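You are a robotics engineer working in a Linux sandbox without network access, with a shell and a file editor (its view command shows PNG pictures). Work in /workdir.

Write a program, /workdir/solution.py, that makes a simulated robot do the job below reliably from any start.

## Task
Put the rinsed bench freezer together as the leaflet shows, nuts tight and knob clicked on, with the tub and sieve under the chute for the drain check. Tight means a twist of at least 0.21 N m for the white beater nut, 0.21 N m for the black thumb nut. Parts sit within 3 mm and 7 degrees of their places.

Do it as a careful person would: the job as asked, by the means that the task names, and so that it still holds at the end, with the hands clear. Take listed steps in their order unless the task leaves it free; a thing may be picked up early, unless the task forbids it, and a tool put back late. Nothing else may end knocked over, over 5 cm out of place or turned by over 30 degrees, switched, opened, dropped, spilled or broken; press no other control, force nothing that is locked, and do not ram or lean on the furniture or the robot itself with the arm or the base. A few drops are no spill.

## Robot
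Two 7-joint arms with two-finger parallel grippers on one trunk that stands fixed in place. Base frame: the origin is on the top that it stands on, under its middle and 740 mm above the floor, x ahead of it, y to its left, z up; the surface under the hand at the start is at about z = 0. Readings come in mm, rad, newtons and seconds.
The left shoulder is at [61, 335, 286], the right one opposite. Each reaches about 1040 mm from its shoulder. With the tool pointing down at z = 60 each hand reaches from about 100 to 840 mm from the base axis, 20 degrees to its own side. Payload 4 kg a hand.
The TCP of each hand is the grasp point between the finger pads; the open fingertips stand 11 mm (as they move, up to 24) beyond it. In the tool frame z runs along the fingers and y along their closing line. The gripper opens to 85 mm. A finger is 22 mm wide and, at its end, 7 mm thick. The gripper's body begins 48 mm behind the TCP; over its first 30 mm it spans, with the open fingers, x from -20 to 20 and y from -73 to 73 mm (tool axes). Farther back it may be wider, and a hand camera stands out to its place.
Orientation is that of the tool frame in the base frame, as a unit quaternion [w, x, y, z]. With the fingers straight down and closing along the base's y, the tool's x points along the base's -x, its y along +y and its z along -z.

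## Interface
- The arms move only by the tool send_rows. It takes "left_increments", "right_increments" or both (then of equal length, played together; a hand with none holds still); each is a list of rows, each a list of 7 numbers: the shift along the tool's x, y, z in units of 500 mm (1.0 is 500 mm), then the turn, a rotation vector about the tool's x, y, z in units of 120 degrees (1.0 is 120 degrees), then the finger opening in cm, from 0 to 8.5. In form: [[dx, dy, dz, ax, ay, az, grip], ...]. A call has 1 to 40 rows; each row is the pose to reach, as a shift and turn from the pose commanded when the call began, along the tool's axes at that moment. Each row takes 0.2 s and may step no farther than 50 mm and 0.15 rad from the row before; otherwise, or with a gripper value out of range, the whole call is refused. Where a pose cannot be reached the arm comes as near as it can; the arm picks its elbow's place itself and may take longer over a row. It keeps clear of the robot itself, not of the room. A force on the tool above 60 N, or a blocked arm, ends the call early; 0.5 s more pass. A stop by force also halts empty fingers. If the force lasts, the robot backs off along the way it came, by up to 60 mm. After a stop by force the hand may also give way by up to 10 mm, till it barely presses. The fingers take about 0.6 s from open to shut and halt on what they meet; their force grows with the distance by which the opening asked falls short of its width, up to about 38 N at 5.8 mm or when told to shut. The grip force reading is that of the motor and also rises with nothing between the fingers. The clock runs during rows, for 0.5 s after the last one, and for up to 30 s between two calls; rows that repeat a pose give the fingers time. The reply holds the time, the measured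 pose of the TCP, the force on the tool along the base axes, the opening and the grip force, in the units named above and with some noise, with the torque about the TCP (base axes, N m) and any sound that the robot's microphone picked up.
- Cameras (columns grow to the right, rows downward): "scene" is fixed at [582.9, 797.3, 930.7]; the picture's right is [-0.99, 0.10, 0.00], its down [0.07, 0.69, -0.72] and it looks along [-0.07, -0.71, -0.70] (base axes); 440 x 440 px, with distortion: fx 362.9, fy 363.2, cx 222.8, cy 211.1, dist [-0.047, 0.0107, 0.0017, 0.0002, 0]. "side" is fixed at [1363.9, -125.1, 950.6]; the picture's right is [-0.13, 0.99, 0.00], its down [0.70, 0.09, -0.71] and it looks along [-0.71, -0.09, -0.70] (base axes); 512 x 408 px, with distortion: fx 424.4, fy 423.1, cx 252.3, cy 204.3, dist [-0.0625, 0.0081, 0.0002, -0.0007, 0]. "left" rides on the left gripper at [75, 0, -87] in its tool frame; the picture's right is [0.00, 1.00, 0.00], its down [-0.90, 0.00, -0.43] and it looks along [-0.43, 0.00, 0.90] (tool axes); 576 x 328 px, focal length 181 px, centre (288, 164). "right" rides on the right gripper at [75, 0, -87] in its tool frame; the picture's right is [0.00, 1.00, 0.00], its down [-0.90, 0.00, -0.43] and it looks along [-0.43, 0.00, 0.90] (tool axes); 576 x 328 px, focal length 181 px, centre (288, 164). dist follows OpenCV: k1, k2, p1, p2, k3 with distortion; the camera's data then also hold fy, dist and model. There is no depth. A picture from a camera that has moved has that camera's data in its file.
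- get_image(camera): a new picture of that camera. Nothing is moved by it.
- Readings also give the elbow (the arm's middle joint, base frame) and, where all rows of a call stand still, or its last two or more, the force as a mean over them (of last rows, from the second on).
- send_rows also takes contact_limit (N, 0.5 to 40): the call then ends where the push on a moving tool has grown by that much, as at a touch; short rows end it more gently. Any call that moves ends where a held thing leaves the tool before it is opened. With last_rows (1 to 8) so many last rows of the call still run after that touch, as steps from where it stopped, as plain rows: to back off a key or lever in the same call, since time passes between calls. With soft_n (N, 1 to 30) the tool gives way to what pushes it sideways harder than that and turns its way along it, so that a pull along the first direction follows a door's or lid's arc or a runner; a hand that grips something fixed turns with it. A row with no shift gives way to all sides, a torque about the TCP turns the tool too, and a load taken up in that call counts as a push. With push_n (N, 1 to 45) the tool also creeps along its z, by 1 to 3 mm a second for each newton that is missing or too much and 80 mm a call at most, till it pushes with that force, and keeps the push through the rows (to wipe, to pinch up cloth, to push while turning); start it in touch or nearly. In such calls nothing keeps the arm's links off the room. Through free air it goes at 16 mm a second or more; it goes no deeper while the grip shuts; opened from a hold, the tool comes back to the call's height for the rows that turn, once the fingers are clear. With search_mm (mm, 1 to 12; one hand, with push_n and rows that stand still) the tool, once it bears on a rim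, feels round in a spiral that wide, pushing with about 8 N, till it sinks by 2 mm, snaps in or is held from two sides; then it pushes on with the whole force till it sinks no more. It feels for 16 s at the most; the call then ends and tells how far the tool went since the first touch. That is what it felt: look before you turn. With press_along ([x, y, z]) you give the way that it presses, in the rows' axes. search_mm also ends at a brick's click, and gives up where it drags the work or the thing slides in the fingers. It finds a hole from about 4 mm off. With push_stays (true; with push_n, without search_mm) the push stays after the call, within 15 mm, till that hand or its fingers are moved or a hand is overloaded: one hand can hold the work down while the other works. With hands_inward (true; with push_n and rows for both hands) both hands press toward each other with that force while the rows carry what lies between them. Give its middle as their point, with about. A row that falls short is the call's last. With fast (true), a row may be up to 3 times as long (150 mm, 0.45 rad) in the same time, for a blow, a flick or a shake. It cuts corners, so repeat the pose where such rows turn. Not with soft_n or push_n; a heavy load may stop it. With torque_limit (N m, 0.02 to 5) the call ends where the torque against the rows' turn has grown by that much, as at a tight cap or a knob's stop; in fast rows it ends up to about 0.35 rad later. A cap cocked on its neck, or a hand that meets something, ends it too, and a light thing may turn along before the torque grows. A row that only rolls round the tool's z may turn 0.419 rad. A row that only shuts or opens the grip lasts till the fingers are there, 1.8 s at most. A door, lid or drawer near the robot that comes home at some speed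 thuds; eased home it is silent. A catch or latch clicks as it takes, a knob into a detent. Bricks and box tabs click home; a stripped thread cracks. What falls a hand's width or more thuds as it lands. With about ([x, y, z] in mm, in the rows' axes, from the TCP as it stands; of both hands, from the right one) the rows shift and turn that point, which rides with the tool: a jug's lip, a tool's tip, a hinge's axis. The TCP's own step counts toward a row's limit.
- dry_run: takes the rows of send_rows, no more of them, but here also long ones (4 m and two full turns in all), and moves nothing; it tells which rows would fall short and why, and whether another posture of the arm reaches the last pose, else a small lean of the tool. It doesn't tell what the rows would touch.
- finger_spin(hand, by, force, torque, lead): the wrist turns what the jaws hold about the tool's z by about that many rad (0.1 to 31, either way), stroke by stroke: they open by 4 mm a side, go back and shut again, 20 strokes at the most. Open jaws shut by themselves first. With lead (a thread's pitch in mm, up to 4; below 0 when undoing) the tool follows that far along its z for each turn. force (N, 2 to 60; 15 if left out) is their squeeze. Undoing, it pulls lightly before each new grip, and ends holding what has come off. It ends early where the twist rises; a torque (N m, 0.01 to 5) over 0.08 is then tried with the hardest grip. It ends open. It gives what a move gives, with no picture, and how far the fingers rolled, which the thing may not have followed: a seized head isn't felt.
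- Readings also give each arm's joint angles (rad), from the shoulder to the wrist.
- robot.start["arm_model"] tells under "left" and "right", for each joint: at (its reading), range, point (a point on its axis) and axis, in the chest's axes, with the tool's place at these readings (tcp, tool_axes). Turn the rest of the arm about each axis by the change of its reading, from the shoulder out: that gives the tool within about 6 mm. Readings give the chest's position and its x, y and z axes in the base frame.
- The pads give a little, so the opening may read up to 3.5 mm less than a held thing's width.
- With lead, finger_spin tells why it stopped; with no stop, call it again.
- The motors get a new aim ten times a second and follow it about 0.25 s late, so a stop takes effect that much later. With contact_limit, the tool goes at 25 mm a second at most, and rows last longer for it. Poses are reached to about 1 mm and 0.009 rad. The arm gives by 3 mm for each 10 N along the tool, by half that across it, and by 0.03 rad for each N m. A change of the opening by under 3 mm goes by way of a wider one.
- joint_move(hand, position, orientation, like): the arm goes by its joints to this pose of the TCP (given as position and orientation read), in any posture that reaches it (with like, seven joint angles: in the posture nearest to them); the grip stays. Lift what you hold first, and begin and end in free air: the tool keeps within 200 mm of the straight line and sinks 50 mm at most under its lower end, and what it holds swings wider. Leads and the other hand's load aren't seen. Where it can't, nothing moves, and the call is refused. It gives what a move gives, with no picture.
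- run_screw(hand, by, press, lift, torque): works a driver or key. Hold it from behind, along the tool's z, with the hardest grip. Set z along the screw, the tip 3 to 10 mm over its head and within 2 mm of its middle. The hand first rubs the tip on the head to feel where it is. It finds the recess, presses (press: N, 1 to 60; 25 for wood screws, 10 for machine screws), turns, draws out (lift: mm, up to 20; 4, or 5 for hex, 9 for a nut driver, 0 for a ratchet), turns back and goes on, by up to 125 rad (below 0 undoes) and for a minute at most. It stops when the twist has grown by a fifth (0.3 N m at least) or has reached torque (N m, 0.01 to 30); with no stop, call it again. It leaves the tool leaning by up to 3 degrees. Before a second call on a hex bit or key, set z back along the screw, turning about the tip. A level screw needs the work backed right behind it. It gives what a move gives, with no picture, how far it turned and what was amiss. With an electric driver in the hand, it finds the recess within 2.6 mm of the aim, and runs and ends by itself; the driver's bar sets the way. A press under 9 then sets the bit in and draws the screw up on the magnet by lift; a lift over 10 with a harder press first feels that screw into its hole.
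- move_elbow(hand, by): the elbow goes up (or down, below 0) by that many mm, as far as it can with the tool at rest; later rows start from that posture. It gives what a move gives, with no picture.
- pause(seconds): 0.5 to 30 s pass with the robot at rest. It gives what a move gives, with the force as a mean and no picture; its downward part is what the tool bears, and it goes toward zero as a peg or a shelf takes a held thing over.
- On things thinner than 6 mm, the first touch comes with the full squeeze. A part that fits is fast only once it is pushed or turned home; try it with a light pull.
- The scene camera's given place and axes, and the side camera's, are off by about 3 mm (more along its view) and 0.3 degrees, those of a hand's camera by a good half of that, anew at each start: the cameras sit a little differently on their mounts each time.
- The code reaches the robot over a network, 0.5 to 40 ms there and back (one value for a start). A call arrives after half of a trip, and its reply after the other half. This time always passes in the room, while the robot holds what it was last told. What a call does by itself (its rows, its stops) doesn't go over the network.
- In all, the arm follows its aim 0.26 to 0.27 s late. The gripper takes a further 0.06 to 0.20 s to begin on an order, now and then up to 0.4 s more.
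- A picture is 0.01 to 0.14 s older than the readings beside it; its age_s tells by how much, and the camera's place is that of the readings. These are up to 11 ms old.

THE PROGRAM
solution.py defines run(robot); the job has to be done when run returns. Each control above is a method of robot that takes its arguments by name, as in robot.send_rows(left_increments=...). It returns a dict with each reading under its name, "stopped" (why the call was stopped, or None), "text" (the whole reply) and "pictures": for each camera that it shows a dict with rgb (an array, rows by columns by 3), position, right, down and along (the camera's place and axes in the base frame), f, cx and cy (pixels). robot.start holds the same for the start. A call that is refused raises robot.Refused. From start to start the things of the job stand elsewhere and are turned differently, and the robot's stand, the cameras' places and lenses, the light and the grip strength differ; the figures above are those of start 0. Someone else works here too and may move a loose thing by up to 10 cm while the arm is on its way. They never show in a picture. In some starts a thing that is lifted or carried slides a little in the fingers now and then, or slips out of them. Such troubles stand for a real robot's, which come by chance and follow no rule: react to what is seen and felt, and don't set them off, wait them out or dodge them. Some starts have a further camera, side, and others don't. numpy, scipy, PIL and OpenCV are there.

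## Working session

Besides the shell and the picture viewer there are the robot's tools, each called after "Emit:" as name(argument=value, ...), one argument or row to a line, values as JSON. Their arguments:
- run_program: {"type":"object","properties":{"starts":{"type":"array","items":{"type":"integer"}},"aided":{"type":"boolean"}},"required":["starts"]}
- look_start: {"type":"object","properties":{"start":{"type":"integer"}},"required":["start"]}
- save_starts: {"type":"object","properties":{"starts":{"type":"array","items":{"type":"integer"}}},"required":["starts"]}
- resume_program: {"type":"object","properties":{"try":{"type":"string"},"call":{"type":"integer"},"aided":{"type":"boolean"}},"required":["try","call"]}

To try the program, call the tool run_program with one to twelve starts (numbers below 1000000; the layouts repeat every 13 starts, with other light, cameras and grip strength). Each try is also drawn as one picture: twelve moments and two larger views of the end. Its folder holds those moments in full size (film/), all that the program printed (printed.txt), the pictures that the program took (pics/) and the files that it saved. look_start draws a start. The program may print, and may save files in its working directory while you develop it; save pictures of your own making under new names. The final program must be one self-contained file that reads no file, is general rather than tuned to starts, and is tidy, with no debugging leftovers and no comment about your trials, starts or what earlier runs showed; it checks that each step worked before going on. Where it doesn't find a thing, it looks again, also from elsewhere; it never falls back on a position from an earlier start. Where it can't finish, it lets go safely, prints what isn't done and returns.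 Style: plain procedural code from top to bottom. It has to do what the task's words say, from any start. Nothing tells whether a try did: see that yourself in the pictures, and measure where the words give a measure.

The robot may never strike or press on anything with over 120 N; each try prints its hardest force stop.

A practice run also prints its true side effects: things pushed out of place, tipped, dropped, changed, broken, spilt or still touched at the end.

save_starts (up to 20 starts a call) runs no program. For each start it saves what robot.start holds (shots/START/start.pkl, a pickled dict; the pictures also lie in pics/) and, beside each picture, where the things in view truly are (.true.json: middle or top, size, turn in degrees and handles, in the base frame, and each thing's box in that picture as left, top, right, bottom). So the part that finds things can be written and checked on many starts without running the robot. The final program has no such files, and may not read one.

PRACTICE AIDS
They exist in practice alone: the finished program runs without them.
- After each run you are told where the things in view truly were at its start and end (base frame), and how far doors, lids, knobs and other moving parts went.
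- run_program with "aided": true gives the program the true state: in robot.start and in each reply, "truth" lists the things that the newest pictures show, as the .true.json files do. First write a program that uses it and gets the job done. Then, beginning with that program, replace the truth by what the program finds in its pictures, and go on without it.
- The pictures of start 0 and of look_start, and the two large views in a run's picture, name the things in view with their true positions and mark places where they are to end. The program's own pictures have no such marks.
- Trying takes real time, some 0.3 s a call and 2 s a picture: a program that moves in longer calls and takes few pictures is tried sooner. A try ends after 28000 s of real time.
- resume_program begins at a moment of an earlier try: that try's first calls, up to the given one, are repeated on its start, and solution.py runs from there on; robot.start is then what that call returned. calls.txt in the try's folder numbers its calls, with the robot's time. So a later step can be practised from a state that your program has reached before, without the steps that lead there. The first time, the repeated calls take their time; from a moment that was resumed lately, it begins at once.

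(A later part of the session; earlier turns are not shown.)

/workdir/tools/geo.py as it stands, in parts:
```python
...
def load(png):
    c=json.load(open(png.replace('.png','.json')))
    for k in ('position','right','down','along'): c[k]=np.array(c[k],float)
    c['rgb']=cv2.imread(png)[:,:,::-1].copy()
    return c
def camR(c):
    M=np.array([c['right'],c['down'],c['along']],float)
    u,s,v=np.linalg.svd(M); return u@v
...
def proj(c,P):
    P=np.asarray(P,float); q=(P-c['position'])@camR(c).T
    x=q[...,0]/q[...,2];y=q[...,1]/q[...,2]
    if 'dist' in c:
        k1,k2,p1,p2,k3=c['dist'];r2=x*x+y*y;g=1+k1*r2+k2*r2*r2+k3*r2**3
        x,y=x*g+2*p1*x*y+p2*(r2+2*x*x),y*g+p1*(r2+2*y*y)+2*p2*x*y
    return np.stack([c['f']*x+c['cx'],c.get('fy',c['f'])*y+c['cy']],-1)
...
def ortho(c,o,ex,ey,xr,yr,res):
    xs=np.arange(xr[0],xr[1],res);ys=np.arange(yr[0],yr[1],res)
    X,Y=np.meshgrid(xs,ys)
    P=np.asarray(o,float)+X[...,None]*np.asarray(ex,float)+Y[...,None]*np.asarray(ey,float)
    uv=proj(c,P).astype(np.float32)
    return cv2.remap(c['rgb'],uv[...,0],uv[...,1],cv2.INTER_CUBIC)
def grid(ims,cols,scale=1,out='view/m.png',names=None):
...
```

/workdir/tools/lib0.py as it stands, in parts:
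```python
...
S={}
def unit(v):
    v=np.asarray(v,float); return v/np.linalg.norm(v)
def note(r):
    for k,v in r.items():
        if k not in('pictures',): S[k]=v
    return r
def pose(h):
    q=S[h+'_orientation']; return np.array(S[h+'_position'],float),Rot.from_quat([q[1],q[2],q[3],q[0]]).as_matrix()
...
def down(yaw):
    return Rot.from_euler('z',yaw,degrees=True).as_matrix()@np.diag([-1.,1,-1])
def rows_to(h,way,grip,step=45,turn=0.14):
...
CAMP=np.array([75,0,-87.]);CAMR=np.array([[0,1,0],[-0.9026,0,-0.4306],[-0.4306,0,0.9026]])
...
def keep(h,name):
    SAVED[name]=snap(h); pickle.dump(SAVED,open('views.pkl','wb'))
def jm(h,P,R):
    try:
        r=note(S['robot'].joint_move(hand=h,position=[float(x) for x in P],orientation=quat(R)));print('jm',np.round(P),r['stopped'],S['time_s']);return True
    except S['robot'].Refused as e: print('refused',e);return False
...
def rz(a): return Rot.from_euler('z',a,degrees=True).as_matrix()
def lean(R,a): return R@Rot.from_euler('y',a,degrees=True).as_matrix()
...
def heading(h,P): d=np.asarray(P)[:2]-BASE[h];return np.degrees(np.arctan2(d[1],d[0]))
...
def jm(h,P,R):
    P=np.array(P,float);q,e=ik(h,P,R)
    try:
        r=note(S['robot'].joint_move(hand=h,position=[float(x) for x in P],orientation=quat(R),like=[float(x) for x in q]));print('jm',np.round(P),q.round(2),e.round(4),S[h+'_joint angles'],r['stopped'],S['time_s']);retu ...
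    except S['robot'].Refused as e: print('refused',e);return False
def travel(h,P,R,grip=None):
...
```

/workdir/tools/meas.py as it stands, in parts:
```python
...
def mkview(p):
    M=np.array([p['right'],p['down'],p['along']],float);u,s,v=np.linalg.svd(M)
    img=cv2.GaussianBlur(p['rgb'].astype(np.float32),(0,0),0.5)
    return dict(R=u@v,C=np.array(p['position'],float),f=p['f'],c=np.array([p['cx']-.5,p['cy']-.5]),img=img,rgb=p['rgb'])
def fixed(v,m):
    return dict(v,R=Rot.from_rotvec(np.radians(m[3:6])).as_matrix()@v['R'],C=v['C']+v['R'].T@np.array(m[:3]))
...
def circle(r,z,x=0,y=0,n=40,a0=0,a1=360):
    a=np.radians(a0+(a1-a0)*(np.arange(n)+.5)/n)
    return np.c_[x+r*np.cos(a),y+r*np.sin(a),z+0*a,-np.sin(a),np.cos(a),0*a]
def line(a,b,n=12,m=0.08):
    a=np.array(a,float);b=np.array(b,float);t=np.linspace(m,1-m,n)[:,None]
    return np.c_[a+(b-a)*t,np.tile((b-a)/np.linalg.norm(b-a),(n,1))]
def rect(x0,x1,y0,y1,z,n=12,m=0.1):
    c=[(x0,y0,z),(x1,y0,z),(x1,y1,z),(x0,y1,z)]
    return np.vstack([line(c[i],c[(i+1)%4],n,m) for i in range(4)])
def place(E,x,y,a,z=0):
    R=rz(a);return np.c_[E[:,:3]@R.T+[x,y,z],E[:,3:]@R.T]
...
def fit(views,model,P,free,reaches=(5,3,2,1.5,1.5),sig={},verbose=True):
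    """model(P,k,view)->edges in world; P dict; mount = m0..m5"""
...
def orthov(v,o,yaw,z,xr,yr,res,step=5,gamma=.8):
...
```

```bash
cd /workdir; cat > /tmp/a.py <<'E'
import sys;sys.path.insert(0,'tools')
from geo import *
for s in list(range(0,3))+list(range(13,33)):
    T={}
    for f in glob.glob(f'shots/{s}/pics/*.true.json'):
        for t in json.load(open(f))['things']: T[t['name']]=t
    st=pickle.load(open(f'shots/{s}/start.pkl','rb'))
    cols=[]
    for c,p in st['pictures'].items():
        i=p['rgb'].astype(float);m=(i[...,1]>1.15*i[...,0])&(i[...,1]>1.08*i[...,2])&(i[...,1]>50)
        g=np.median(i[m],0);cols.append(f"{c} {g[0]/g[1]:.2f} {g[2]/g[1]:.2f} {g[1]:.0f}")
    print(s,s%13,T['barrel lid']['centre'][:2],T['finger guard']['centre'][:2],st['left_position'],cols)
ims=[]
for s in range(13):
    st=pickle.load(open(f'shots/{s}/start.pkl','rb'))
    c=min(('scene','side'),key=lambda c:st['pictures'][c]['position'][1])
    im=ortho(st['pictures'][c],(0,0,0),(0,1,0),(1,0,0),(-1000,550),(-150,950),3.3)
    ims.append(im)
grid(ims,4,names=list(range(13)))
E
python3 /tmp/a.py
```

```text
0 0 [717.0, -470.0] [200.0, -75.0] [360.1, 108.9, 355.1] ['scene 0.77 0.81 156', 'right 0.69 0.85 162', 'left 0.72 0.86 159', 'side 0.76 0.84 152']
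1 1 [424.0, -738.0] [288.0, 130.0] [459.9, -2.7, 403.1] ['scene 0.75 0.81 140', 'right 0.74 0.80 152', 'left 0.74 0.83 150', 'side 0.76 0.82 129']
2 2 [359.0, -740.0] [413.0, 20.0] [454.9, 66.6, 382.5] ['scene 0.70 0.80 128', 'right 0.68 0.79 146', 'left 0.69 0.81 138', 'side 0.71 0.79 136']
13 0 [717.0, -470.0] [200.0, -75.0] [358.1, 115.3, 397.7] ['scene 0.75 0.76 155', 'right 0.73 0.77 173', 'left 0.75 0.81 165', 'side 0.75 0.78 162']
14 1 [424.0, -738.0] [288.0, 131.0] [459.8, 0.8, 382.4] ['scene 0.72 0.82 154', 'right 0.69 0.80 127', 'left 0.69 0.81 140', 'side 0.68 0.85 127']
15 2 [359.0, -740.0] [413.0, 20.0] [539.3, 66.2, 349.4] ['scene 0.71 0.81 154', 'right 0.71 0.80 169', 'left 0.70 0.81 168', 'side 0.69 0.83 169']
16 3 [401.0, -743.0] [467.0, 105.0] [459.4, 16.7, 380.5] ['scene 0.71 0.78 116', 'right 0.70 0.79 164', 'left 0.70 0.78 159', 'side 0.73 0.77 140']
17 4 [707.0, -437.0] [143.0, 377.0] [424.9, 175.9, 333.7] ['scene 0.71 0.81 149', 'right 0.70 0.79 148', 'left 0.71 0.82 180', 'side 0.69 0.79 131']
18 5 [426.0, -708.0] [463.0, 167.0] [454.1, 72.6, 375.9] ['scene 0.73 0.78 145', 'right 0.69 0.84 166', 'left 0.74 0.80 172', 'side 0.66 0.84 128']
19 6 [350.0, -747.0] [280.0, 199.0] [459.7, 18.6, 399.4] ['scene 0.72 0.79 199', 'right 0.74 0.76 185', 'left 0.69 0.82 195', 'side 0.78 0.73 130']
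20 7 [383.0, -685.0] [267.0, 187.0] [365.8, 86.9, 348.7] ['scene 0.72 0.81 119', 'right 0.67 0.81 129', 'left 0.70 0.83 151', 'side 0.73 0.81 124']
21 8 [404.0, -682.0] [523.0, 199.0] [539.2, 67.3, 342.0] ['scene 0.73 0.77 146', 'right 0.72 0.77 142', 'left 0.76 0.76 148', 'side 0.75 0.75 126']
22 9 [389.0, -708.0] [540.0, 283.0] [457.2, 49.6, 415.0] ['scene 0.68 0.84 146', 'right 0.70 0.81 159', 'left 0.71 0.82 146', 'side 0.72 0.82 137']
23 10 [399.0, -708.0] [381.0, 142.0] [543.2, 10.6, 331.3] ['scene 0.71 0.87 163', 'right 0.72 0.84 179', 'left 0.71 0.86 168', 'side 0.72 0.85 143']
24 11 [405.0, -687.0] [270.0, 253.0] [459.5, -14.7, 403.5] ['scene 0.71 0.84 132', 'right 0.71 0.82 161', 'left 0.74 0.83 167', 'side 0.69 0.82 137']
25 12 [383.0, -714.0] [272.0, 139.0] [459.4, -11.7, 363.1] ['scene 0.71 0.84 115', 'right 0.71 0.84 161', 'left 0.73 0.85 177', 'side 0.72 0.84 153']
26 0 [717.0, -470.0] [200.0, -75.0] [366.6, 83.2, 338.5] ['scene 0.76 0.77 143', 'right 0.75 0.79 167', 'left 0.74 0.84 147', 'side 0.76 0.78 152']
27 1 [424.0, -738.0] [288.0, 131.0] [459.5, 13.7, 367.4] ['scene 0.70 0.80 137', 'right 0.73 0.77 154', 'left 0.75 0.78 181', 'side 0.72 0.79 148']
28 2 [359.0, -740.0] [413.0, 20.0] [452.3, 83.0, 347.0] ['scene 0.70 0.79 131', 'right 0.70 0.79 135', 'left 0.69 0.82 190', 'side 0.74 0.77 110']
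29 3 [401.0, -743.0] [467.0, 105.0] [459.4, -14.6, 402.0] ['scene 0.72 0.87 153', 'right 0.75 0.82 129', 'left 0.72 0.87 212', 'side 0.71 0.85 143']
30 4 [707.0, -437.0] [143.0, 377.0] [438.2, 138.9, 334.2] ['scene 0.74 0.80 121', 'right 0.71 0.76 127', 'left 0.72 0.79 141', 'side 0.68 0.78 130']
31 5 [426.0, -708.0] [463.0, 167.0] [453.8, 74.3, 403.0] ['scene 0.72 0.78 134', 'right 0.72 0.80 146', 'left 0.75 0.78 156', 'side 0.75 0.76 134']
32 6 [350.0, -747.0] [280.0, 199.0] [541.5, 44.7, 342.5] ['scene 0.72 0.83 167', 'right 0.74 0.80 158', 'left 0.76 0.79 174', 'side 0.78 0.81 154']
```

View /workdir/view/m.png

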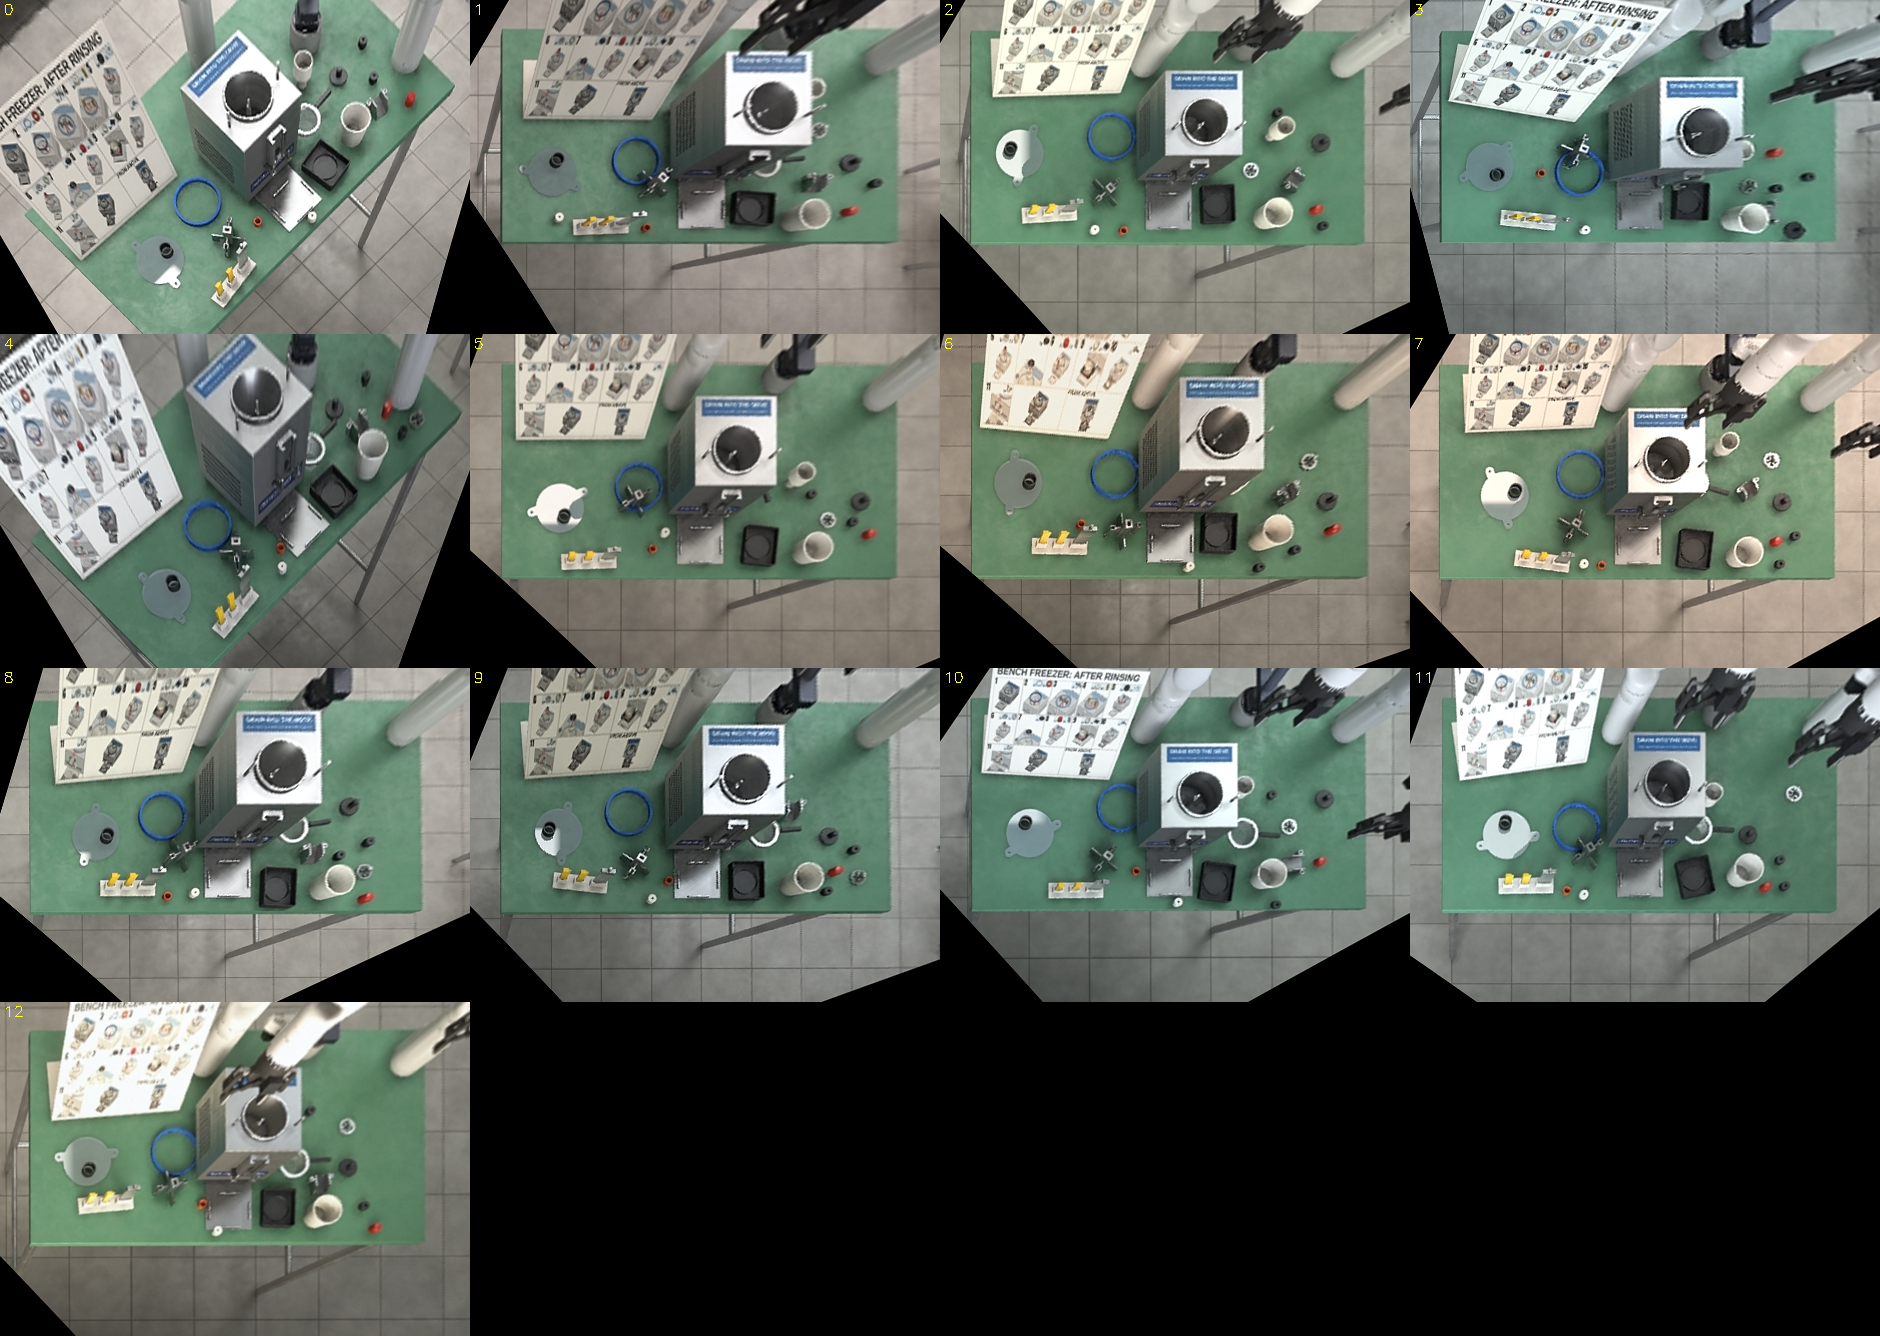

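```bash
cd /workdir; cat > /tmp/a.py <<'E'
import sys,time;sys.path.insert(0,'tools')
from geo import *
def find(pics):
    res=4.;xs=np.arange(-100,1000,res);ys=np.arange(-900,700,res)
    Y,X=np.meshgrid(ys,xs);P=np.stack([X,Y,172+0*X],-1)
    blue=[];green=[];seen=[]
    for p in pics:
        i=p['rgb'].astype(np.float32)+8
        f=np.dstack([np.clip((np.log(i[...,2]/i[...,0])-.15)/.25,0,1)*(i[...,2]>i[...,1]),np.clip((np.log(i[...,1]/np.maximum(i[...,0],i[...,2]))-.05)/.08,0,1),np.ones(i.shape[:2])]).astype(np.float32)
        q=(P-p['position'])@camR(p).T;ok=(q[...,2]>50)&(np.hypot(q[...,0],q[...,1])<1.9*q[...,2] if 'dist' not in p else np.hypot(q[...,0],q[...,1])<1.0*q[...,2])
        uv=proj(p,P).astype(np.float32)
        m=cv2.remap(f,uv[...,0],uv[...,1],cv2.INTER_LINEAR)*ok[...,None]
        blue.append(m)
    m=np.sum(blue,0);m=(m[...,:2]/np.maximum(m[...,2:],1)).astype(np.float32)
    g=np.arange(-48,49)*res;B,A=np.meshgrid(g,g);best=(-9,)
    for a in range(-180,180,4):
        c,s=np.cos(np.radians(a)),np.sin(np.radians(a));x=c*A+s*B;y=-s*A+c*B
        lab=(abs(x+116)<23)&(abs(y)<95);top=(abs(x+27)<121)&(abs(y)<110)
        near=(abs(x+116)<40)&(abs(y)<112)&~lab
        sc=cv2.filter2D(m[...,0],-1,(lab/lab.sum()-near/near.sum()).astype(np.float32),borderType=0)-cv2.filter2D(m[...,1],-1,(top/top.sum()).astype(np.float32),borderType=0)
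        i,j=np.unravel_index(sc.argmax(),sc.shape)
        best=max(best,(round(float(sc[i,j]),2),xs[i],ys[j],a))
    return best
for s in range(33):
    st=pickle.load(open(f'shots/{s}/start.pkl','rb'));p=st['pictures']
    print(s,s%13,[tuple(map(float,find([p[c] for c in cs]))) for cs in (p,['scene','left','right'],['right'])])
E
time python3 /tmp/a.py
```

```text
0 0 [(0.66, 392.0, -172.0, 44.0), (0.65, 392.0, -172.0, 44.0), (0.8, 396.0, -176.0, 44.0)]
1 1 [(0.73, 356.0, -248.0, 0.0), (0.83, 356.0, -248.0, 0.0), (0.53, 124.0, -256.0, -180.0)]
2 2 [(0.79, 356.0, -252.0, 0.0), (0.76, 356.0, -252.0, 0.0), (0.84, 356.0, -248.0, 0.0)]
3 3 [(0.64, 356.0, -252.0, 0.0), (0.52, 356.0, -252.0, 0.0), (0.88, 356.0, -252.0, 0.0)]
4 4 [(0.48, 360.0, -144.0, 44.0), (0.72, 360.0, -144.0, 44.0), (0.76, 360.0, -140.0, 44.0)]
5 5 [(0.7, 356.0, -252.0, 0.0), (0.67, 356.0, -252.0, 0.0), (0.8, 356.0, -256.0, 0.0)]
6 6 [(0.72, 352.0, -248.0, 0.0), (0.7, 352.0, -248.0, 0.0), (0.76, 352.0, -252.0, 0.0)]
7 7 [(0.76, 356.0, -252.0, 0.0), (0.71, 356.0, -252.0, 0.0), (0.85, 124.0, -252.0, -180.0)]
8 8 [(0.55, 360.0, -252.0, 0.0), (0.68, 356.0, -252.0, 0.0), (0.78, 356.0, -252.0, 0.0)]
9 9 [(0.67, 364.0, -252.0, 0.0), (0.62, 360.0, -248.0, 4.0), (0.87, 356.0, -248.0, 0.0)]
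10 10 [(0.69, 356.0, -252.0, 0.0), (0.77, 356.0, -252.0, 0.0), (0.78, 356.0, -252.0, 0.0)]
11 11 [(0.81, 356.0, -248.0, 0.0), (0.82, 356.0, -252.0, 0.0), (0.83, 356.0, -252.0, 0.0)]
12 12 [(0.36, 356.0, -248.0, 0.0), (0.52, 356.0, -248.0, 0.0), (0.0, 752.0, -448.0, -116.0)]
13 0 [(0.77, 392.0, -172.0, 44.0), (0.75, 392.0, -172.0, 44.0), (0.74, 820.0, 588.0, 44.0)]
14 1 [(0.78, 356.0, -252.0, 0.0), (0.72, 356.0, -252.0, 0.0), (0.79, 352.0, -252.0, 0.0)]
15 2 [(0.26, 356.0, -252.0, 0.0), (0.37, 356.0, -252.0, 0.0), (0.83, 356.0, -252.0, 0.0)]
16 3 [(0.63, 360.0, -256.0, 0.0), (0.79, 360.0, -256.0, 0.0), (0.27, 124.0, -252.0, -180.0)]
17 4 [(0.52, 356.0, -140.0, 44.0), (0.75, 356.0, -144.0, 44.0), (0.79, 356.0, -140.0, 44.0)]
18 5 [(0.62, 352.0, -248.0, 0.0), (0.59, 364.0, -248.0, 0.0), (0.79, 352.0, -248.0, 0.0)]
19 6 [(0.6, 356.0, -252.0, 0.0), (0.68, 356.0, -252.0, 0.0), (0.82, 356.0, -248.0, 0.0)]
20 7 [(0.67, 356.0, -252.0, 0.0), (0.61, 356.0, -252.0, 0.0), (0.9, 360.0, -252.0, 0.0)]
21 8 [(0.5, 356.0, -248.0, 0.0), (0.45, 360.0, -248.0, 0.0), (0.73, 360.0, -248.0, 0.0)]
22 9 [(0.56, 352.0, -252.0, 0.0), (0.53, 356.0, -252.0, 0.0), (0.8, 356.0, -252.0, 0.0)]
23 10 [(0.49, 352.0, -252.0, 0.0), (0.41, 356.0, -248.0, 0.0), (0.81, 356.0, -252.0, 0.0)]
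24 11 [(0.66, 356.0, -252.0, 0.0), (0.75, 352.0, -252.0, 0.0), (0.84, 356.0, -252.0, 0.0)]
25 12 [(0.57, 352.0, -252.0, 0.0), (0.82, 352.0, -252.0, 0.0), (0.82, 352.0, -252.0, 0.0)]
26 0 [(0.6, 392.0, -168.0, 44.0), (0.6, 392.0, -168.0, 44.0), (0.75, 392.0, -176.0, 44.0)]
27 1 [(0.7, 356.0, -248.0, 0.0), (0.7, 352.0, -248.0, 0.0), (0.71, 352.0, -248.0, 0.0)]
28 2 [(0.82, 352.0, -256.0, 0.0), (0.82, 352.0, -252.0, 0.0), (0.84, 352.0, -252.0, 0.0)]
29 3 [(0.63, 356.0, -248.0, 0.0), (0.63, 124.0, -248.0, -180.0), (0.81, 356.0, -248.0, 0.0)]
30 4 [(0.7, 356.0, -140.0, 44.0), (0.62, 356.0, -140.0, 44.0), (0.76, 356.0, -140.0, 44.0)]
31 5 [(0.63, 356.0, -252.0, 0.0), (0.73, 128.0, -248.0, -180.0), (0.8, 356.0, -252.0, 0.0)]
32 6 [(0.29, 360.0, -240.0, 0.0), (0.17, 360.0, -240.0, 0.0), (0.17, 124.0, -252.0, -180.0)]
real	1m17.977s
user	1m15.156s
sys	0m0.394s
```

```bash
cd /workdir; cat > ex4.py <<'E'
def tr(h,P,R):
    import io,contextlib
    with contextlib.redirect_stdout(io.StringIO()) as f: travel(h,P,R)
    p,Q=pose(h)
    if np.linalg.norm(p-P)>4: print(f.getvalue())
def shot(h,name,P,R):
    tr(h,P,R);note(S['robot'].pause(seconds=0.5));keep(h,name)
def err(h,P,R):
    p,Q=pose(h);return np.round(p-P,1),np.round(np.degrees(Rot.from_matrix(Q@R.T).as_rotvec()),2)
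def run(robot):
    S['robot']=robot;note(robot.start)
    T={t['name']:(np.array(t['centre']),t['foot_top_z'][1],t['yaw']) for t in robot.start['truth']}
    jm('left',[380,450,350],down(180));jm('right',[400,-300,350],down(180))
    O=np.array([356,-251,0.]);h='right'
    for P,y in(([356,-251,300],180),([356,-251,250],180),([500,-300,250],120)):
        P=np.array(P,float);R=down(y);tr(h,P,R);print('arrive',*err(h,P,R))
        for i in range(2): note(robot.pause(seconds=0.5));print('  pause',*err(h,P,R))
        for i in range(3):
            note(robot.send_rows(right_increments=rows_to(h,[(P,R)],85)));print('  fix',*err(h,P,R))
        for i in range(3):
            P=P-[0,0,8];note(robot.send_rows(right_increments=rows_to(h,[(P,R)],85),contact_limit=5));print('  down',*err(h,P,R),S['time_s'])
    def aim(h,name,target,yaw,pitch,roll,dist):
        R=lean(down(yaw),pitch)@Rot.from_euler('x',roll,degrees=True).as_matrix()
        d=unit([-0.25,0,1]);shot(h,name,np.array(target)-R@(CAMP+d*dist),R)
    c=O+[-30,0,172]
    for k,(y,p,r) in enumerate([(270,0,0),(270,30,0),(270,-20,0),(180,0,0),(180,30,0),(180,0,25),(180,0,-25),(90,0,0),(90,30,0),(90,-20,0),(30,0,0)]):
        aim(h,f'calR{k}',c,y,p,r,210)
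    for k,y in enumerate((30,90,180,270)):
        shot(h,f'shaft{k}',O+[0,0,222]+rz(y)@[30,0,0],down(y))
    shot(h,'studA0',O+[20,-92,228],down(270));shot(h,'studA1',O+[20,-92,228],down(180));shot(h,'studA2',O+[20,-92,228],down(90))
    shot(h,'studB2',O+[20,92,228],down(90));shot(h,'studB1',O+[20,92,228],down(180));shot(h,'studB0',O+[20,92,228],down(270))
    shot(h,'guide0',O+[113,-40,222],down(270));shot(h,'guide1',O+[90,0,222],down(180));shot(h,'guide2',O+[113,40,222],down(90))
    tr(h,O+[160,0,230],down(90));shot(h,'guide3',O+[150,30,175],down(90));tr(h,O+[160,0,230],down(180));shot(h,'guide4',O+[135,0,175],down(180));shot(h,'guide5',O+[160,0,110],down(180))
    tr(h,O+[160,0,230],down(180));tr(h,O+[160,0,230],down(270));shot(h,'guide6',O+[150,-30,175],down(270))
    tr(h,O+[160,0,260],down(180))
    c=T['lid gasket'][0];tr(h,[c[0]+40,c[1],260],down(180));shot(h,'gasket0',[c[0]+20,c[1],90],down(180));shot(h,'gasket1',[c[0]+20,c[1]-30,90],down(110));tr(h,[c[0]+60,c[1]-30,260],down(180))
    tr(h,[560,-570,260],down(180))
    for k,(y,dy) in enumerate([(40,-580),(20,-610),(20,-520)]):
        R=lean(down(y),-35);tr(h,[560,dy,200],R);shot(h,f'rack{k}',[570,dy,135],R)
    tr(h,[450,-520,350],down(180))
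    h='left';c=O+[-20,50,172]
    for k,(y,p,r) in enumerate([(180,0,0),(240,0,0),(290,0,0),(290,-20,0),(290,20,0),(240,0,20),(120,20,0),(60,20,0)]):
        if k==0: tr(h,[400,0,350],down(180))
        aim(h,f'calL{k}',c,y,p,r,230)
    tr(h,[400,50,330],down(180))
    T['red knob']=(np.array([538,203,0.]),24,0)
    for name in('small sieve','feed hopper','finger guard','hopper cover','outlet chute','red knob','black thumb nut','drain tub','drip pan'):
        c,top,yaw=T[name];hd=heading(h,c)
        big=name in('small sieve','drip pan')
        for k,a in enumerate((-100,0,100)):
            y=hd+180+a
            if name=='small sieve': y=(150,200,270)[k]
            if name=='drip pan': y=(130,180,260)[k]
            z=top+(70 if big else 25)
            if k==0: tr(h,[c[0],c[1],250],down(y))
            shot(h,f'{name}{k}',np.array([c[0],c[1]+(20 if big else 0),z]),down(y))
        p,Q=pose(h);tr(h,[p[0],p[1],250],Q)
E
cat tools/lib0.py ex4.py > solution.py
```

```text
(no output)
```

Emit:
run_program(
  starts=[7],
  aided=true,
)

```text
start 7: the program ran to its end; ended at 365 s after 275 calls; force stops 0; side effects: none; picture: runs/007_start7/film.png
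truly, at the start (base frame, mm): shaft seal middle [611.0, -371.0, 6.0], turned 7.0 degrees; lid gasket middle [313.0, -439.0, 5.0], turned 115.0 degrees; small beater middle [490.0, -466.0, 26.0], turned 151.0 degrees; scraper middle [589.0, -625.0, 41.0], turned 83.0 degrees; scraper middle [596.0, -572.0, 41.0], turned 83.0 degrees; barrel lid middle [383.0, -685.0, 12.0], turned 20.0 degrees; feed hopper middle [236.0, 12.0, 29.0], turned -137.0 degrees; finger guard middle [267.0, 187.0, 11.0], turned -34.0 degrees; hopper cover middle [405.0, 219.0, 13.0], turned 166.0 degrees; outlet gate middle [604.0, -509.0, 58.0], turned 83.0 degrees; drip pan middle [560.0, -69.0, 10.0], turned 83.0 degrees; drain tub middle [580.0, 75.0, 27.0], turned 61.0 degrees; small sieve middle [364.0, -52.0, 18.0], turned 73.0 degrees; outlet chute middle [371.0, 101.0, 14.0], turned 121.0 degrees; white beater nut middle [608.0, -430.0, 9.0], turned -30.0 degrees; black thumb nut middle [608.0, 207.0, 9.0], turned -106.0 degrees
truly, at the end (base frame, mm): shaft seal middle [611.0, -371.0, 6.0], turned 7.0 degrees; lid gasket middle [313.0, -439.0, 5.0], turned 115.0 degrees; small beater middle [490.0, -466.0, 26.0], turned 151.0 degrees; scraper middle [589.0, -625.0, 41.0], turned 83.0 degrees; scraper middle [596.0, -572.0, 41.0], turned 83.0 degrees; barrel lid middle [383.0, -685.0, 12.0], turned 20.0 degrees; feed hopper middle [236.0, 12.0, 29.0], turned -137.0 degrees; finger guard middle [267.0, 187.0, 11.0], turned -34.0 degrees; hopper cover middle [405.0, 219.0, 13.0], turned 166.0 degrees; outlet gate middle [604.0, -509.0, 58.0], turned 83.0 degrees; drip pan middle [560.0, -69.0, 10.0], turned 83.0 degrees; drain tub middle [580.0, 75.0, 27.0], turned 61.0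 degrees; small sieve middle [364.0, -52.0, 18.0], turned 73.0 degrees; outlet chute middle [300.0, 115.0, 14.0], turned 113.0 degrees; white beater nut middle [608.0, -430.0, 9.0], turned -30.0 degrees; black thumb nut middle [608.0, 207.0, 9.0], turned -106.0 degrees
 0.21  0.14 -0.  ] 37.7
  down [-0.2  1.1  0. ] [ 0.21  0.14 -0.  ] 38.6
tr left [ 358. -262.  293.] -70 err [-11.6  32.    5.1] 14.46 None [1.112, 1.035, 0.099, 0.188, -0.073, 2.012, -3.004] 193.5 ['left hand out of reach, approached as far as the arm can: row 4 (row 4: the arm is stretched; short by 3.0 mm and 0.017 rad)']

tr left [ 367. -241.  300.] -120 err [-16.3   9.2  -2.8] 41.51 None [1.072, 1.068, 0.056, 0.122, -0.106, 2.044, -2.815] 195.6 ['left hand out of reach, approached as far as the arm can: row 3 (row 3: joint 6 at its end (1 is at the shoulder); short by 3.0 mm and 0.07 rad)']

tr left [580.  75. 250.] 54 err [1.5 6.1 0.5] 7.89 None [3.06, -1.121, 1.51, 1.082, 1.189, 1.817, 1.002] 345.3 ['left hand out of reach, approached as far as the arm can: row 8 (row 8: joint 1 at its end (1 is at the shoulder); short by 7.0 mm and 0.14 rad)']

tr left [580.  76. 250.] -106 err [ -0.4   0.6 -17. ] 0.55 None [3.058, -1.066, 1.667, 1.122, 1.077, 1.698, -2.342] 357.9 ['left hand out of reach, approached as far as the arm can: row 5 (row 5: joint 1 at its end (1 is at the shoulder); short by 17.0 mm and 0.0 rad)']

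tr left [560. -69. 250.] 130 err [ 19.9 144.  -17.1] 122.75 None [3.061, -1.068, 1.667, 1.117, 1.08, 1.702, -2.316] 358.6 ['left hand out of reach, approached as far as the arm can: row 1 (row 1: joint 1 at its end (1 is at the shoulder); short by 8.0 mm and 0.105 rad)']

tr left [560. -49.  90.] 130 err [ 21.  122.5 138.4] 119.64 None [3.058, -1.091, 1.632, 1.127, 1.114, 1.707, -2.281] 359.3 ['left hand out of reach, approached as far as the arm can: row 1 (row 1: joint 1 at its end (1 is at the shoulder); short by 8.0 mm and 0.07 rad)']

tr left [560. -49.  90.] 180 err [ 21.3 121.3 136.2] 68.66 None [3.06, -1.079, 1.669, 1.124, 1.082, 1.682, -2.248] 361.1 ['left hand out of reach, approached as far as the arm can: row 1 (row 1: joint 1 at its end (1 is at the shoulder); short by 16.0 mm and 0.105 rad)']

tr left [560. -49.  90.] -100 err [ 21.4 119.5 133.6] 10.81 None [3.063, -1.08, 1.672, 1.126, 1.084, 1.677, -2.26] 362.8 ['left hand out of reach, approached as far as the arm can: row 1 (row 1: joint 1 at its end (1 is at the shoulder); short by 34.0 mm and 0.035 rad)']

tr left [581.  71. 250.] -111 err [  2.1   1.2 -16.5] 0.57 None [3.058, -1.08, 1.642, 1.114, 1.098, 1.698, -2.257] 364.6 ['left hand out of reach, approached as far as the arm can: row 1 (row 1: joint 1 at its end (1 is at the shoulder); short by 17.0 mm and 0.0 rad)']
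```

```bash
cd /workdir; cp runs/007_start7/views.pkl v007.pkl; head -29 runs/007_start7/printed.txt | cut -c1-150; cat > /tmp/a.py <<'E'
import sys;sys.path.insert(0,'tools')
from meas import *
V={k:mkview(v) for k,v in pickle.load(open('v007.pkl','rb')).items()}
P=dict(x=356,y=-251,a=0,zt=172,xf=93.8,xb=-147.5,w=109.5,l0=-139,l1=-93.3,lw=94.9,ri=62.7,zr=180,zl=172)
def model(P,k,v):
    E=[rect(P['xb'],P['xf'],-P['w'],P['w'],P['zt'],30),rect(P['l0'],P['l1'],-P['lw'],P['lw'],P['zl'],30),circle(P['ri'],P['zr'],n=80)]
    return place(np.vstack(E),P['x'],P['y'],P['a'])
M=['m0','m1','m2','m3','m4','m5'];sig=dict(m0=2,m1=2,m2=2,m3=.2,m4=.2,m5=.2)
out={}
for hand in 'RL':
    T={k:v for k,v in V.items() if k.startswith('cal'+hand) and k not in('calL3','calL4')}
    Q,W=fit(T,model,P,['x','y','a']+M,(8,6,4,3,2),sig)
    Q,W=fit(T,model,Q,['x','y','a','zt','zl','xf','xb','w','l0','l1','lw','ri','zr']+M,(2,1.5,1.5),sig)
    out[hand]=Q
    for k in T: 
        print(k,end=' ');fit({k:T[k]},model,Q,['x','y','a'],(2,1.5))
names=list(V);iL=names.index('calL0')
W={k:fixed(v,[out['R' if i<iL else 'L'][m] for m in M]) for i,(k,v) in enumerate(V.items())}
pickle.dump((out,W),open('w007.pkl','wb'));print(names)
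E
python3 /tmp/a.py
```

```text
jm [380. 450. 350.] [-0.36  0.07  0.    1.64  0.    1.42  0.36] 0.0 [-0.257, 0.068, 0.119, 1.649, -0.009, 1.422, 0.374] None 6.9
jm [ 400. -300.  350.] [ 0.08  0.07  0.    1.65 -0.    1.42 -0.08] 0.0 [0.175, 0.07, 0.099, 1.648, -0.007, 1.424, -0.07] None 14.5
arrive [ 0.   0.6 -1. ] [-0.11 -0.11 -0.34]
  pause [ 0.2  0.3 -0.9] [ 0.    0.   -0.23]
  pause [ 0.2  0.3 -0.9] [ 0.    0.   -0.23]
  fix [-0.2  0.5  0.4] [ 0.    0.   -0.23]
  fix [ 0.6 -0.5  0.6] [0.   0.   0.23]
  fix [-0.3  0.2  0.1] [0.   0.   0.23]
  down [-0.6 -0.1 -0.2] [ 0.    0.   -0.23] 20.6
  down [-0.1 -0.2 -0.4] [ 0.    0.11 -0.34] 21.5
  down [ 0.4 -0.2  0.5] [0.   0.   0.34] 22.3
arrive [0.6 0.2 0.3] [0.   0.11 0.34]
  pause [0.5 0.2 0.8] [0.   0.   0.34]
  pause [0.5 0.2 0.7] [0.   0.   0.34]
  fix [-0.2 -0.7 -0.5] [ 0.    0.11 -0.23]
  fix [-0.2  0.8 -0.5] [ 0.    0.   -0.23]
  fix [ 0.  -0.6  0.4] [0.   0.   0.23]
  down [-0.6  0.5 -0.3] [ 0.    0.   -0.23] 28.1
  down [ 0.7 -0.4 -0.2] [0.   0.   0.34] 28.9
  down [-0.1  1.   0.1] [ 0.    0.   -0.23] 29.7
arrive [-0.2 -1.   0.4] [-0.27 -0.24 -0.26]
  pause [-0.5 -0.8  0.6] [-0.23 -0.4  -0.  ]
  pause [-0.5 -0.8  0.5] [-0.23 -0.4  -0.  ]
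  fix [0.3 0.2 0.4] [ 0.1  -0.06 -0.  ]
  fix [0.3 0.2 0.4] [ 0.1  -0.06 -0.  ]
  fix [ 0.2  0.2 -0.7] [ 0.1  -0.06 -0.  ]
  down [-0.4 -0.7  0. ] [-0.28  0.43 -0.  ] 36.9
  down [-0.3 -0.4 -0.1] [ 0.21  0.14 -0.  ] 37.7
  down [-0.2  1.1  0. ] [ 0.21  0.14 -0.  ] 38.6
x=355.68(0.01) y=-250.62(0.02) a=-0.24(0.04) m0=0.04(0.09) m1=3.13(0.08) m2=-3.07(0.03) m3=0.07(0.02) m4=0.26(0.02) m5=-0.02(0.03) | med res 0.267
x=356.12(0.21) y=-250.65(0.02) a=-0.27(0.03) zt=167.90(0.08) zl=168.65(0.05) xf=95.42(0.68) xb=-150.31(1.07) w=111.51(0.79) l0=-140.71(1.00) l1=-94.56(0.67) lw=96.04(0.68) ri=63.62(0.45) zr=176.29(0.06) m0=-0.00(0.08) m1=2.07(0.32) m2=-2.64(1.48) m3=0.11(0.02) m4=0.27(0.02) m5=-0.07(0.03) | med res 0.137
calR0 x=356.05(0.03) y=-250.73(0.05) a=-0.36(0.03) | med res 0.085
calR1 x=356.14(0.03) y=-250.41(0.05) a=-0.21(0.03) | med res 0.146
calR2 x=356.22(0.03) y=-250.72(0.05) a=-0.29(0.03) | med res 0.111
calR3 x=356.10(0.04) y=-250.52(0.04) a=-0.39(0.04) | med res 0.119
calR4 x=355.95(0.03) y=-250.72(0.04) a=-0.27(0.04) | med res 0.124
calR5 x=356.21(0.04) y=-250.75(0.04) a=-0.14(0.04) | med res 0.119
calR6 x=356.10(0.04) y=-250.58(0.04) a=-0.19(0.04) | med res 0.163
calR7 x=356.13(0.03) y=-250.66(0.04) a=-0.28(0.03) | med res 0.082
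calR8 x=356.00(0.03) y=-250.67(0.05) a=-0.19(0.03) | med res 0.147
calR9 x=356.16(0.03) y=-250.58(0.05) a=-0.25(0.03) | med res 0.115
calR10 x=356.19(0.03) y=-250.78(0.04) a=-0.26(0.03) | med res 0.091
x=355.35(0.08) y=-249.00(0.05) a=0.62(0.11) m0=-1.45(0.13) m1=-0.75(0.11) m2=-2.64(0.04) m3=0.09(0.02) m4=-0.31(0.04) m5=0.45(0.11) | med res 0.268
x=354.71(0.14) y=-249.98(0.28) a=-0.30(0.12) zt=166.67(0.16) zl=168.23(0.16) xf=94.30(0.54) xb=-148.19(0.85) w=110.29(0.63) l0=-138.02(0.79) l1=-93.04(0.54) lw=94.16(0.54) ri=62.48(0.36) zr=175.24(0.17) m0=-0.81(0.12) m1=-1.57(0.29) m2=2.18(1.29) m3=0.00(0.02) m4=-0.06(0.04) m5=-0.14(0.12) | med res 0.103
calL0 x=354.87(0.03) y=-249.93(0.04) a=-0.32(0.03) | med res 0.114
calL1 x=354.62(0.04) y=-249.99(0.05) a=-0.25(0.03) | med res 0.099
calL2 x=354.85(0.03) y=-250.10(0.05) a=-0.34(0.03) | med res 0.086
calL5 x=354.57(0.04) y=-249.99(0.04) a=-0.34(0.03) | med res 0.083
calL6 x=354.64(0.03) y=-249.97(0.05) a=-0.29(0.03) | med res 0.068
calL7 x=354.70(0.03) y=-250.00(0.04) a=-0.31(0.03) | med res 0.07
['calR0', 'calR1', 'calR2', 'calR3', 'calR4', 'calR5', 'calR6', 'calR7', 'calR8', 'calR9', 'calR10', 'shaft0', 'shaft1', 'shaft2', 'shaft3', 'studA0', 'studA1', 'studA2', 'studB2', 'studB1', 'studB0', 'guide0', 'guide1', 'guide2', 'guide3', 'guide4', 'guide5', 'guide6', 'gasket0', 'gasket1', 'rack0', 'rack1', 'rack2', 'calL0', 'calL1', 'calL2', 'calL3', 'calL4', 'calL5', 'calL6', 'calL7', 'small sieve0', 'small sieve1', 'small sieve2', 'feed hopper0', 'feed hopper1', 'feed hopper2', 'finger guard0', 'finger guard1', 'finger guard2', 'hopper cover0', 'hopper cover1', 'hopper cover2', 'outlet chute0', 'outlet chute1', 'outlet chute2', 'red knob0', 'red knob1', 'red knob2', 'black thumb nut0', 'black thumb nut1', 'black thumb nut2', 'drain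 tub0', 'drain tub1', 'drain tub2', 'drip pan0', 'drip pan1', 'drip pan2']
```

```bash
cd /workdir; cat > /tmp/a.py <<'E'
import sys;sys.path.insert(0,'tools')
from meas import *
V={k:mkview(v) for k,v in pickle.load(open('v007.pkl','rb')).items()}
P=dict(x=356,y=-250.6,a=-.27,zt=168,xf=94,xb=-148,w=110,l0=-139,l1=-93.3,lw=94.9,ri=62.7,zr=176.3,zl=168.5,m1=1.5,m2=-1,m3=.1,m4=.27,px=252,pw=77,pz=2)
def model(P,k,v):
    E=[rect(P['xb'],P['xf'],-P['w'],P['w'],P['zt'],30),rect(P['l0'],P['l1'],-P['lw'],P['lw'],P['zl'],30),circle(P['ri'],P['zr'],n=80)]
    if k in('guide3','guide4','guide5','guide6'): E=[line((P['px'],-P['pw'],P['pz']),(P['px'],P['pw'],P['pz']),30)]+[line((150,s*P['pw'],P['pz']),(P['px'],s*P['pw'],P['pz']),20) for s in(1,-1)]
    return place(np.vstack(E),P['x'],P['y'],P['a'])
M=['m0','m1','m2','m3','m4','m5'];sig=dict(m0=2,m1=2,m2=2,m3=.2,m4=.2,m5=.2)
out={}
T={k:v for k,v in V.items() if k.startswith(('calR','shaft','stud','guide'))}
Q,W=fit(T,model,P,['x','y','a','zt','zl','xf','xb','w','l0','l1','lw','ri','zr','px','pw','pz']+M,(4,3,2,2,1.5,1.5),sig)
out['R']=Q
T={k:v for k,v in V.items() if k.startswith('calL') and k not in('calL3','calL4')}
Q=dict(Q,**{m:0 for m in M})
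out['L'],W=fit(T,model,Q,['x','y','a']+M,(5,3,2,2,1.5),sig)
fit(T,model,Q,M,(5,3,2,2,1.5),sig)
names=list(V);iL=names.index('calL0')
W={k:fixed(v,[out['R' if i<iL else 'L'][m] for m in M]) for i,(k,v) in enumerate(V.items())}
pickle.dump((out,W),open('w007.pkl','wb'))
P=out['R'];o=(P['x'],P['y'])
ims=[orthov(W[f'guide{k}'],o,P['a'],149.5,(98,128),(-32,32),0.14,5) for k in(0,1,2,3,4,6)]
ims+=[orthov(W[f'guide{k}'],o,P['a'],100.5,(115,145),(-40,40),0.175,5) for k in(3,4,5,6)]
ims+=[orthov(W[f'stud{k}'],o,P['a'],200,(10,30),(y-20,y+20),0.095,5) for k,y in(('A0',-92),('A1',-92),('A2',-92),('B0',92),('B1',92),('B2',92))]
ims+=[orthov(W[f'shaft{k}'],o,P['a'],z,(-12,12),(-25,25),0.11,5) for z in(162,146) for k in range(4)]
grid(ims,4)
E
python3 /tmp/a.py
```

```text
x=355.60(0.01) y=-250.45(0.01) a=0.02(0.01) zt=167.53(0.04) zl=168.76(0.04) xf=94.45(0.02) xb=-148.45(0.03) w=110.18(0.02) l0=-138.75(0.03) l1=-93.16(0.02) lw=94.73(0.02) ri=62.72(0.01) zr=176.39(0.04) px=251.69(0.05) pw=74.95(0.07) pz=5.50(0.21) m0=-0.30(0.03) m1=1.52(0.03) m2=0.22(0.03) m3=0.10(0.01) m4=0.14(0.01) m5=0.18(0.01) | med res 0.169
x=354.94(0.08) y=-249.79(0.04) a=0.01(0.10) m0=-1.00(0.12) m1=-1.23(0.10) m2=0.73(0.03) m3=0.00(0.02) m4=-0.13(0.03) m5=0.03(0.10) | med res 0.171
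m0=-0.79(0.13) m1=-1.51(0.12) m2=0.79(0.04) m3=0.07(0.03) m4=-0.22(0.03) m5=0.39(0.02) | med res 0.363
```

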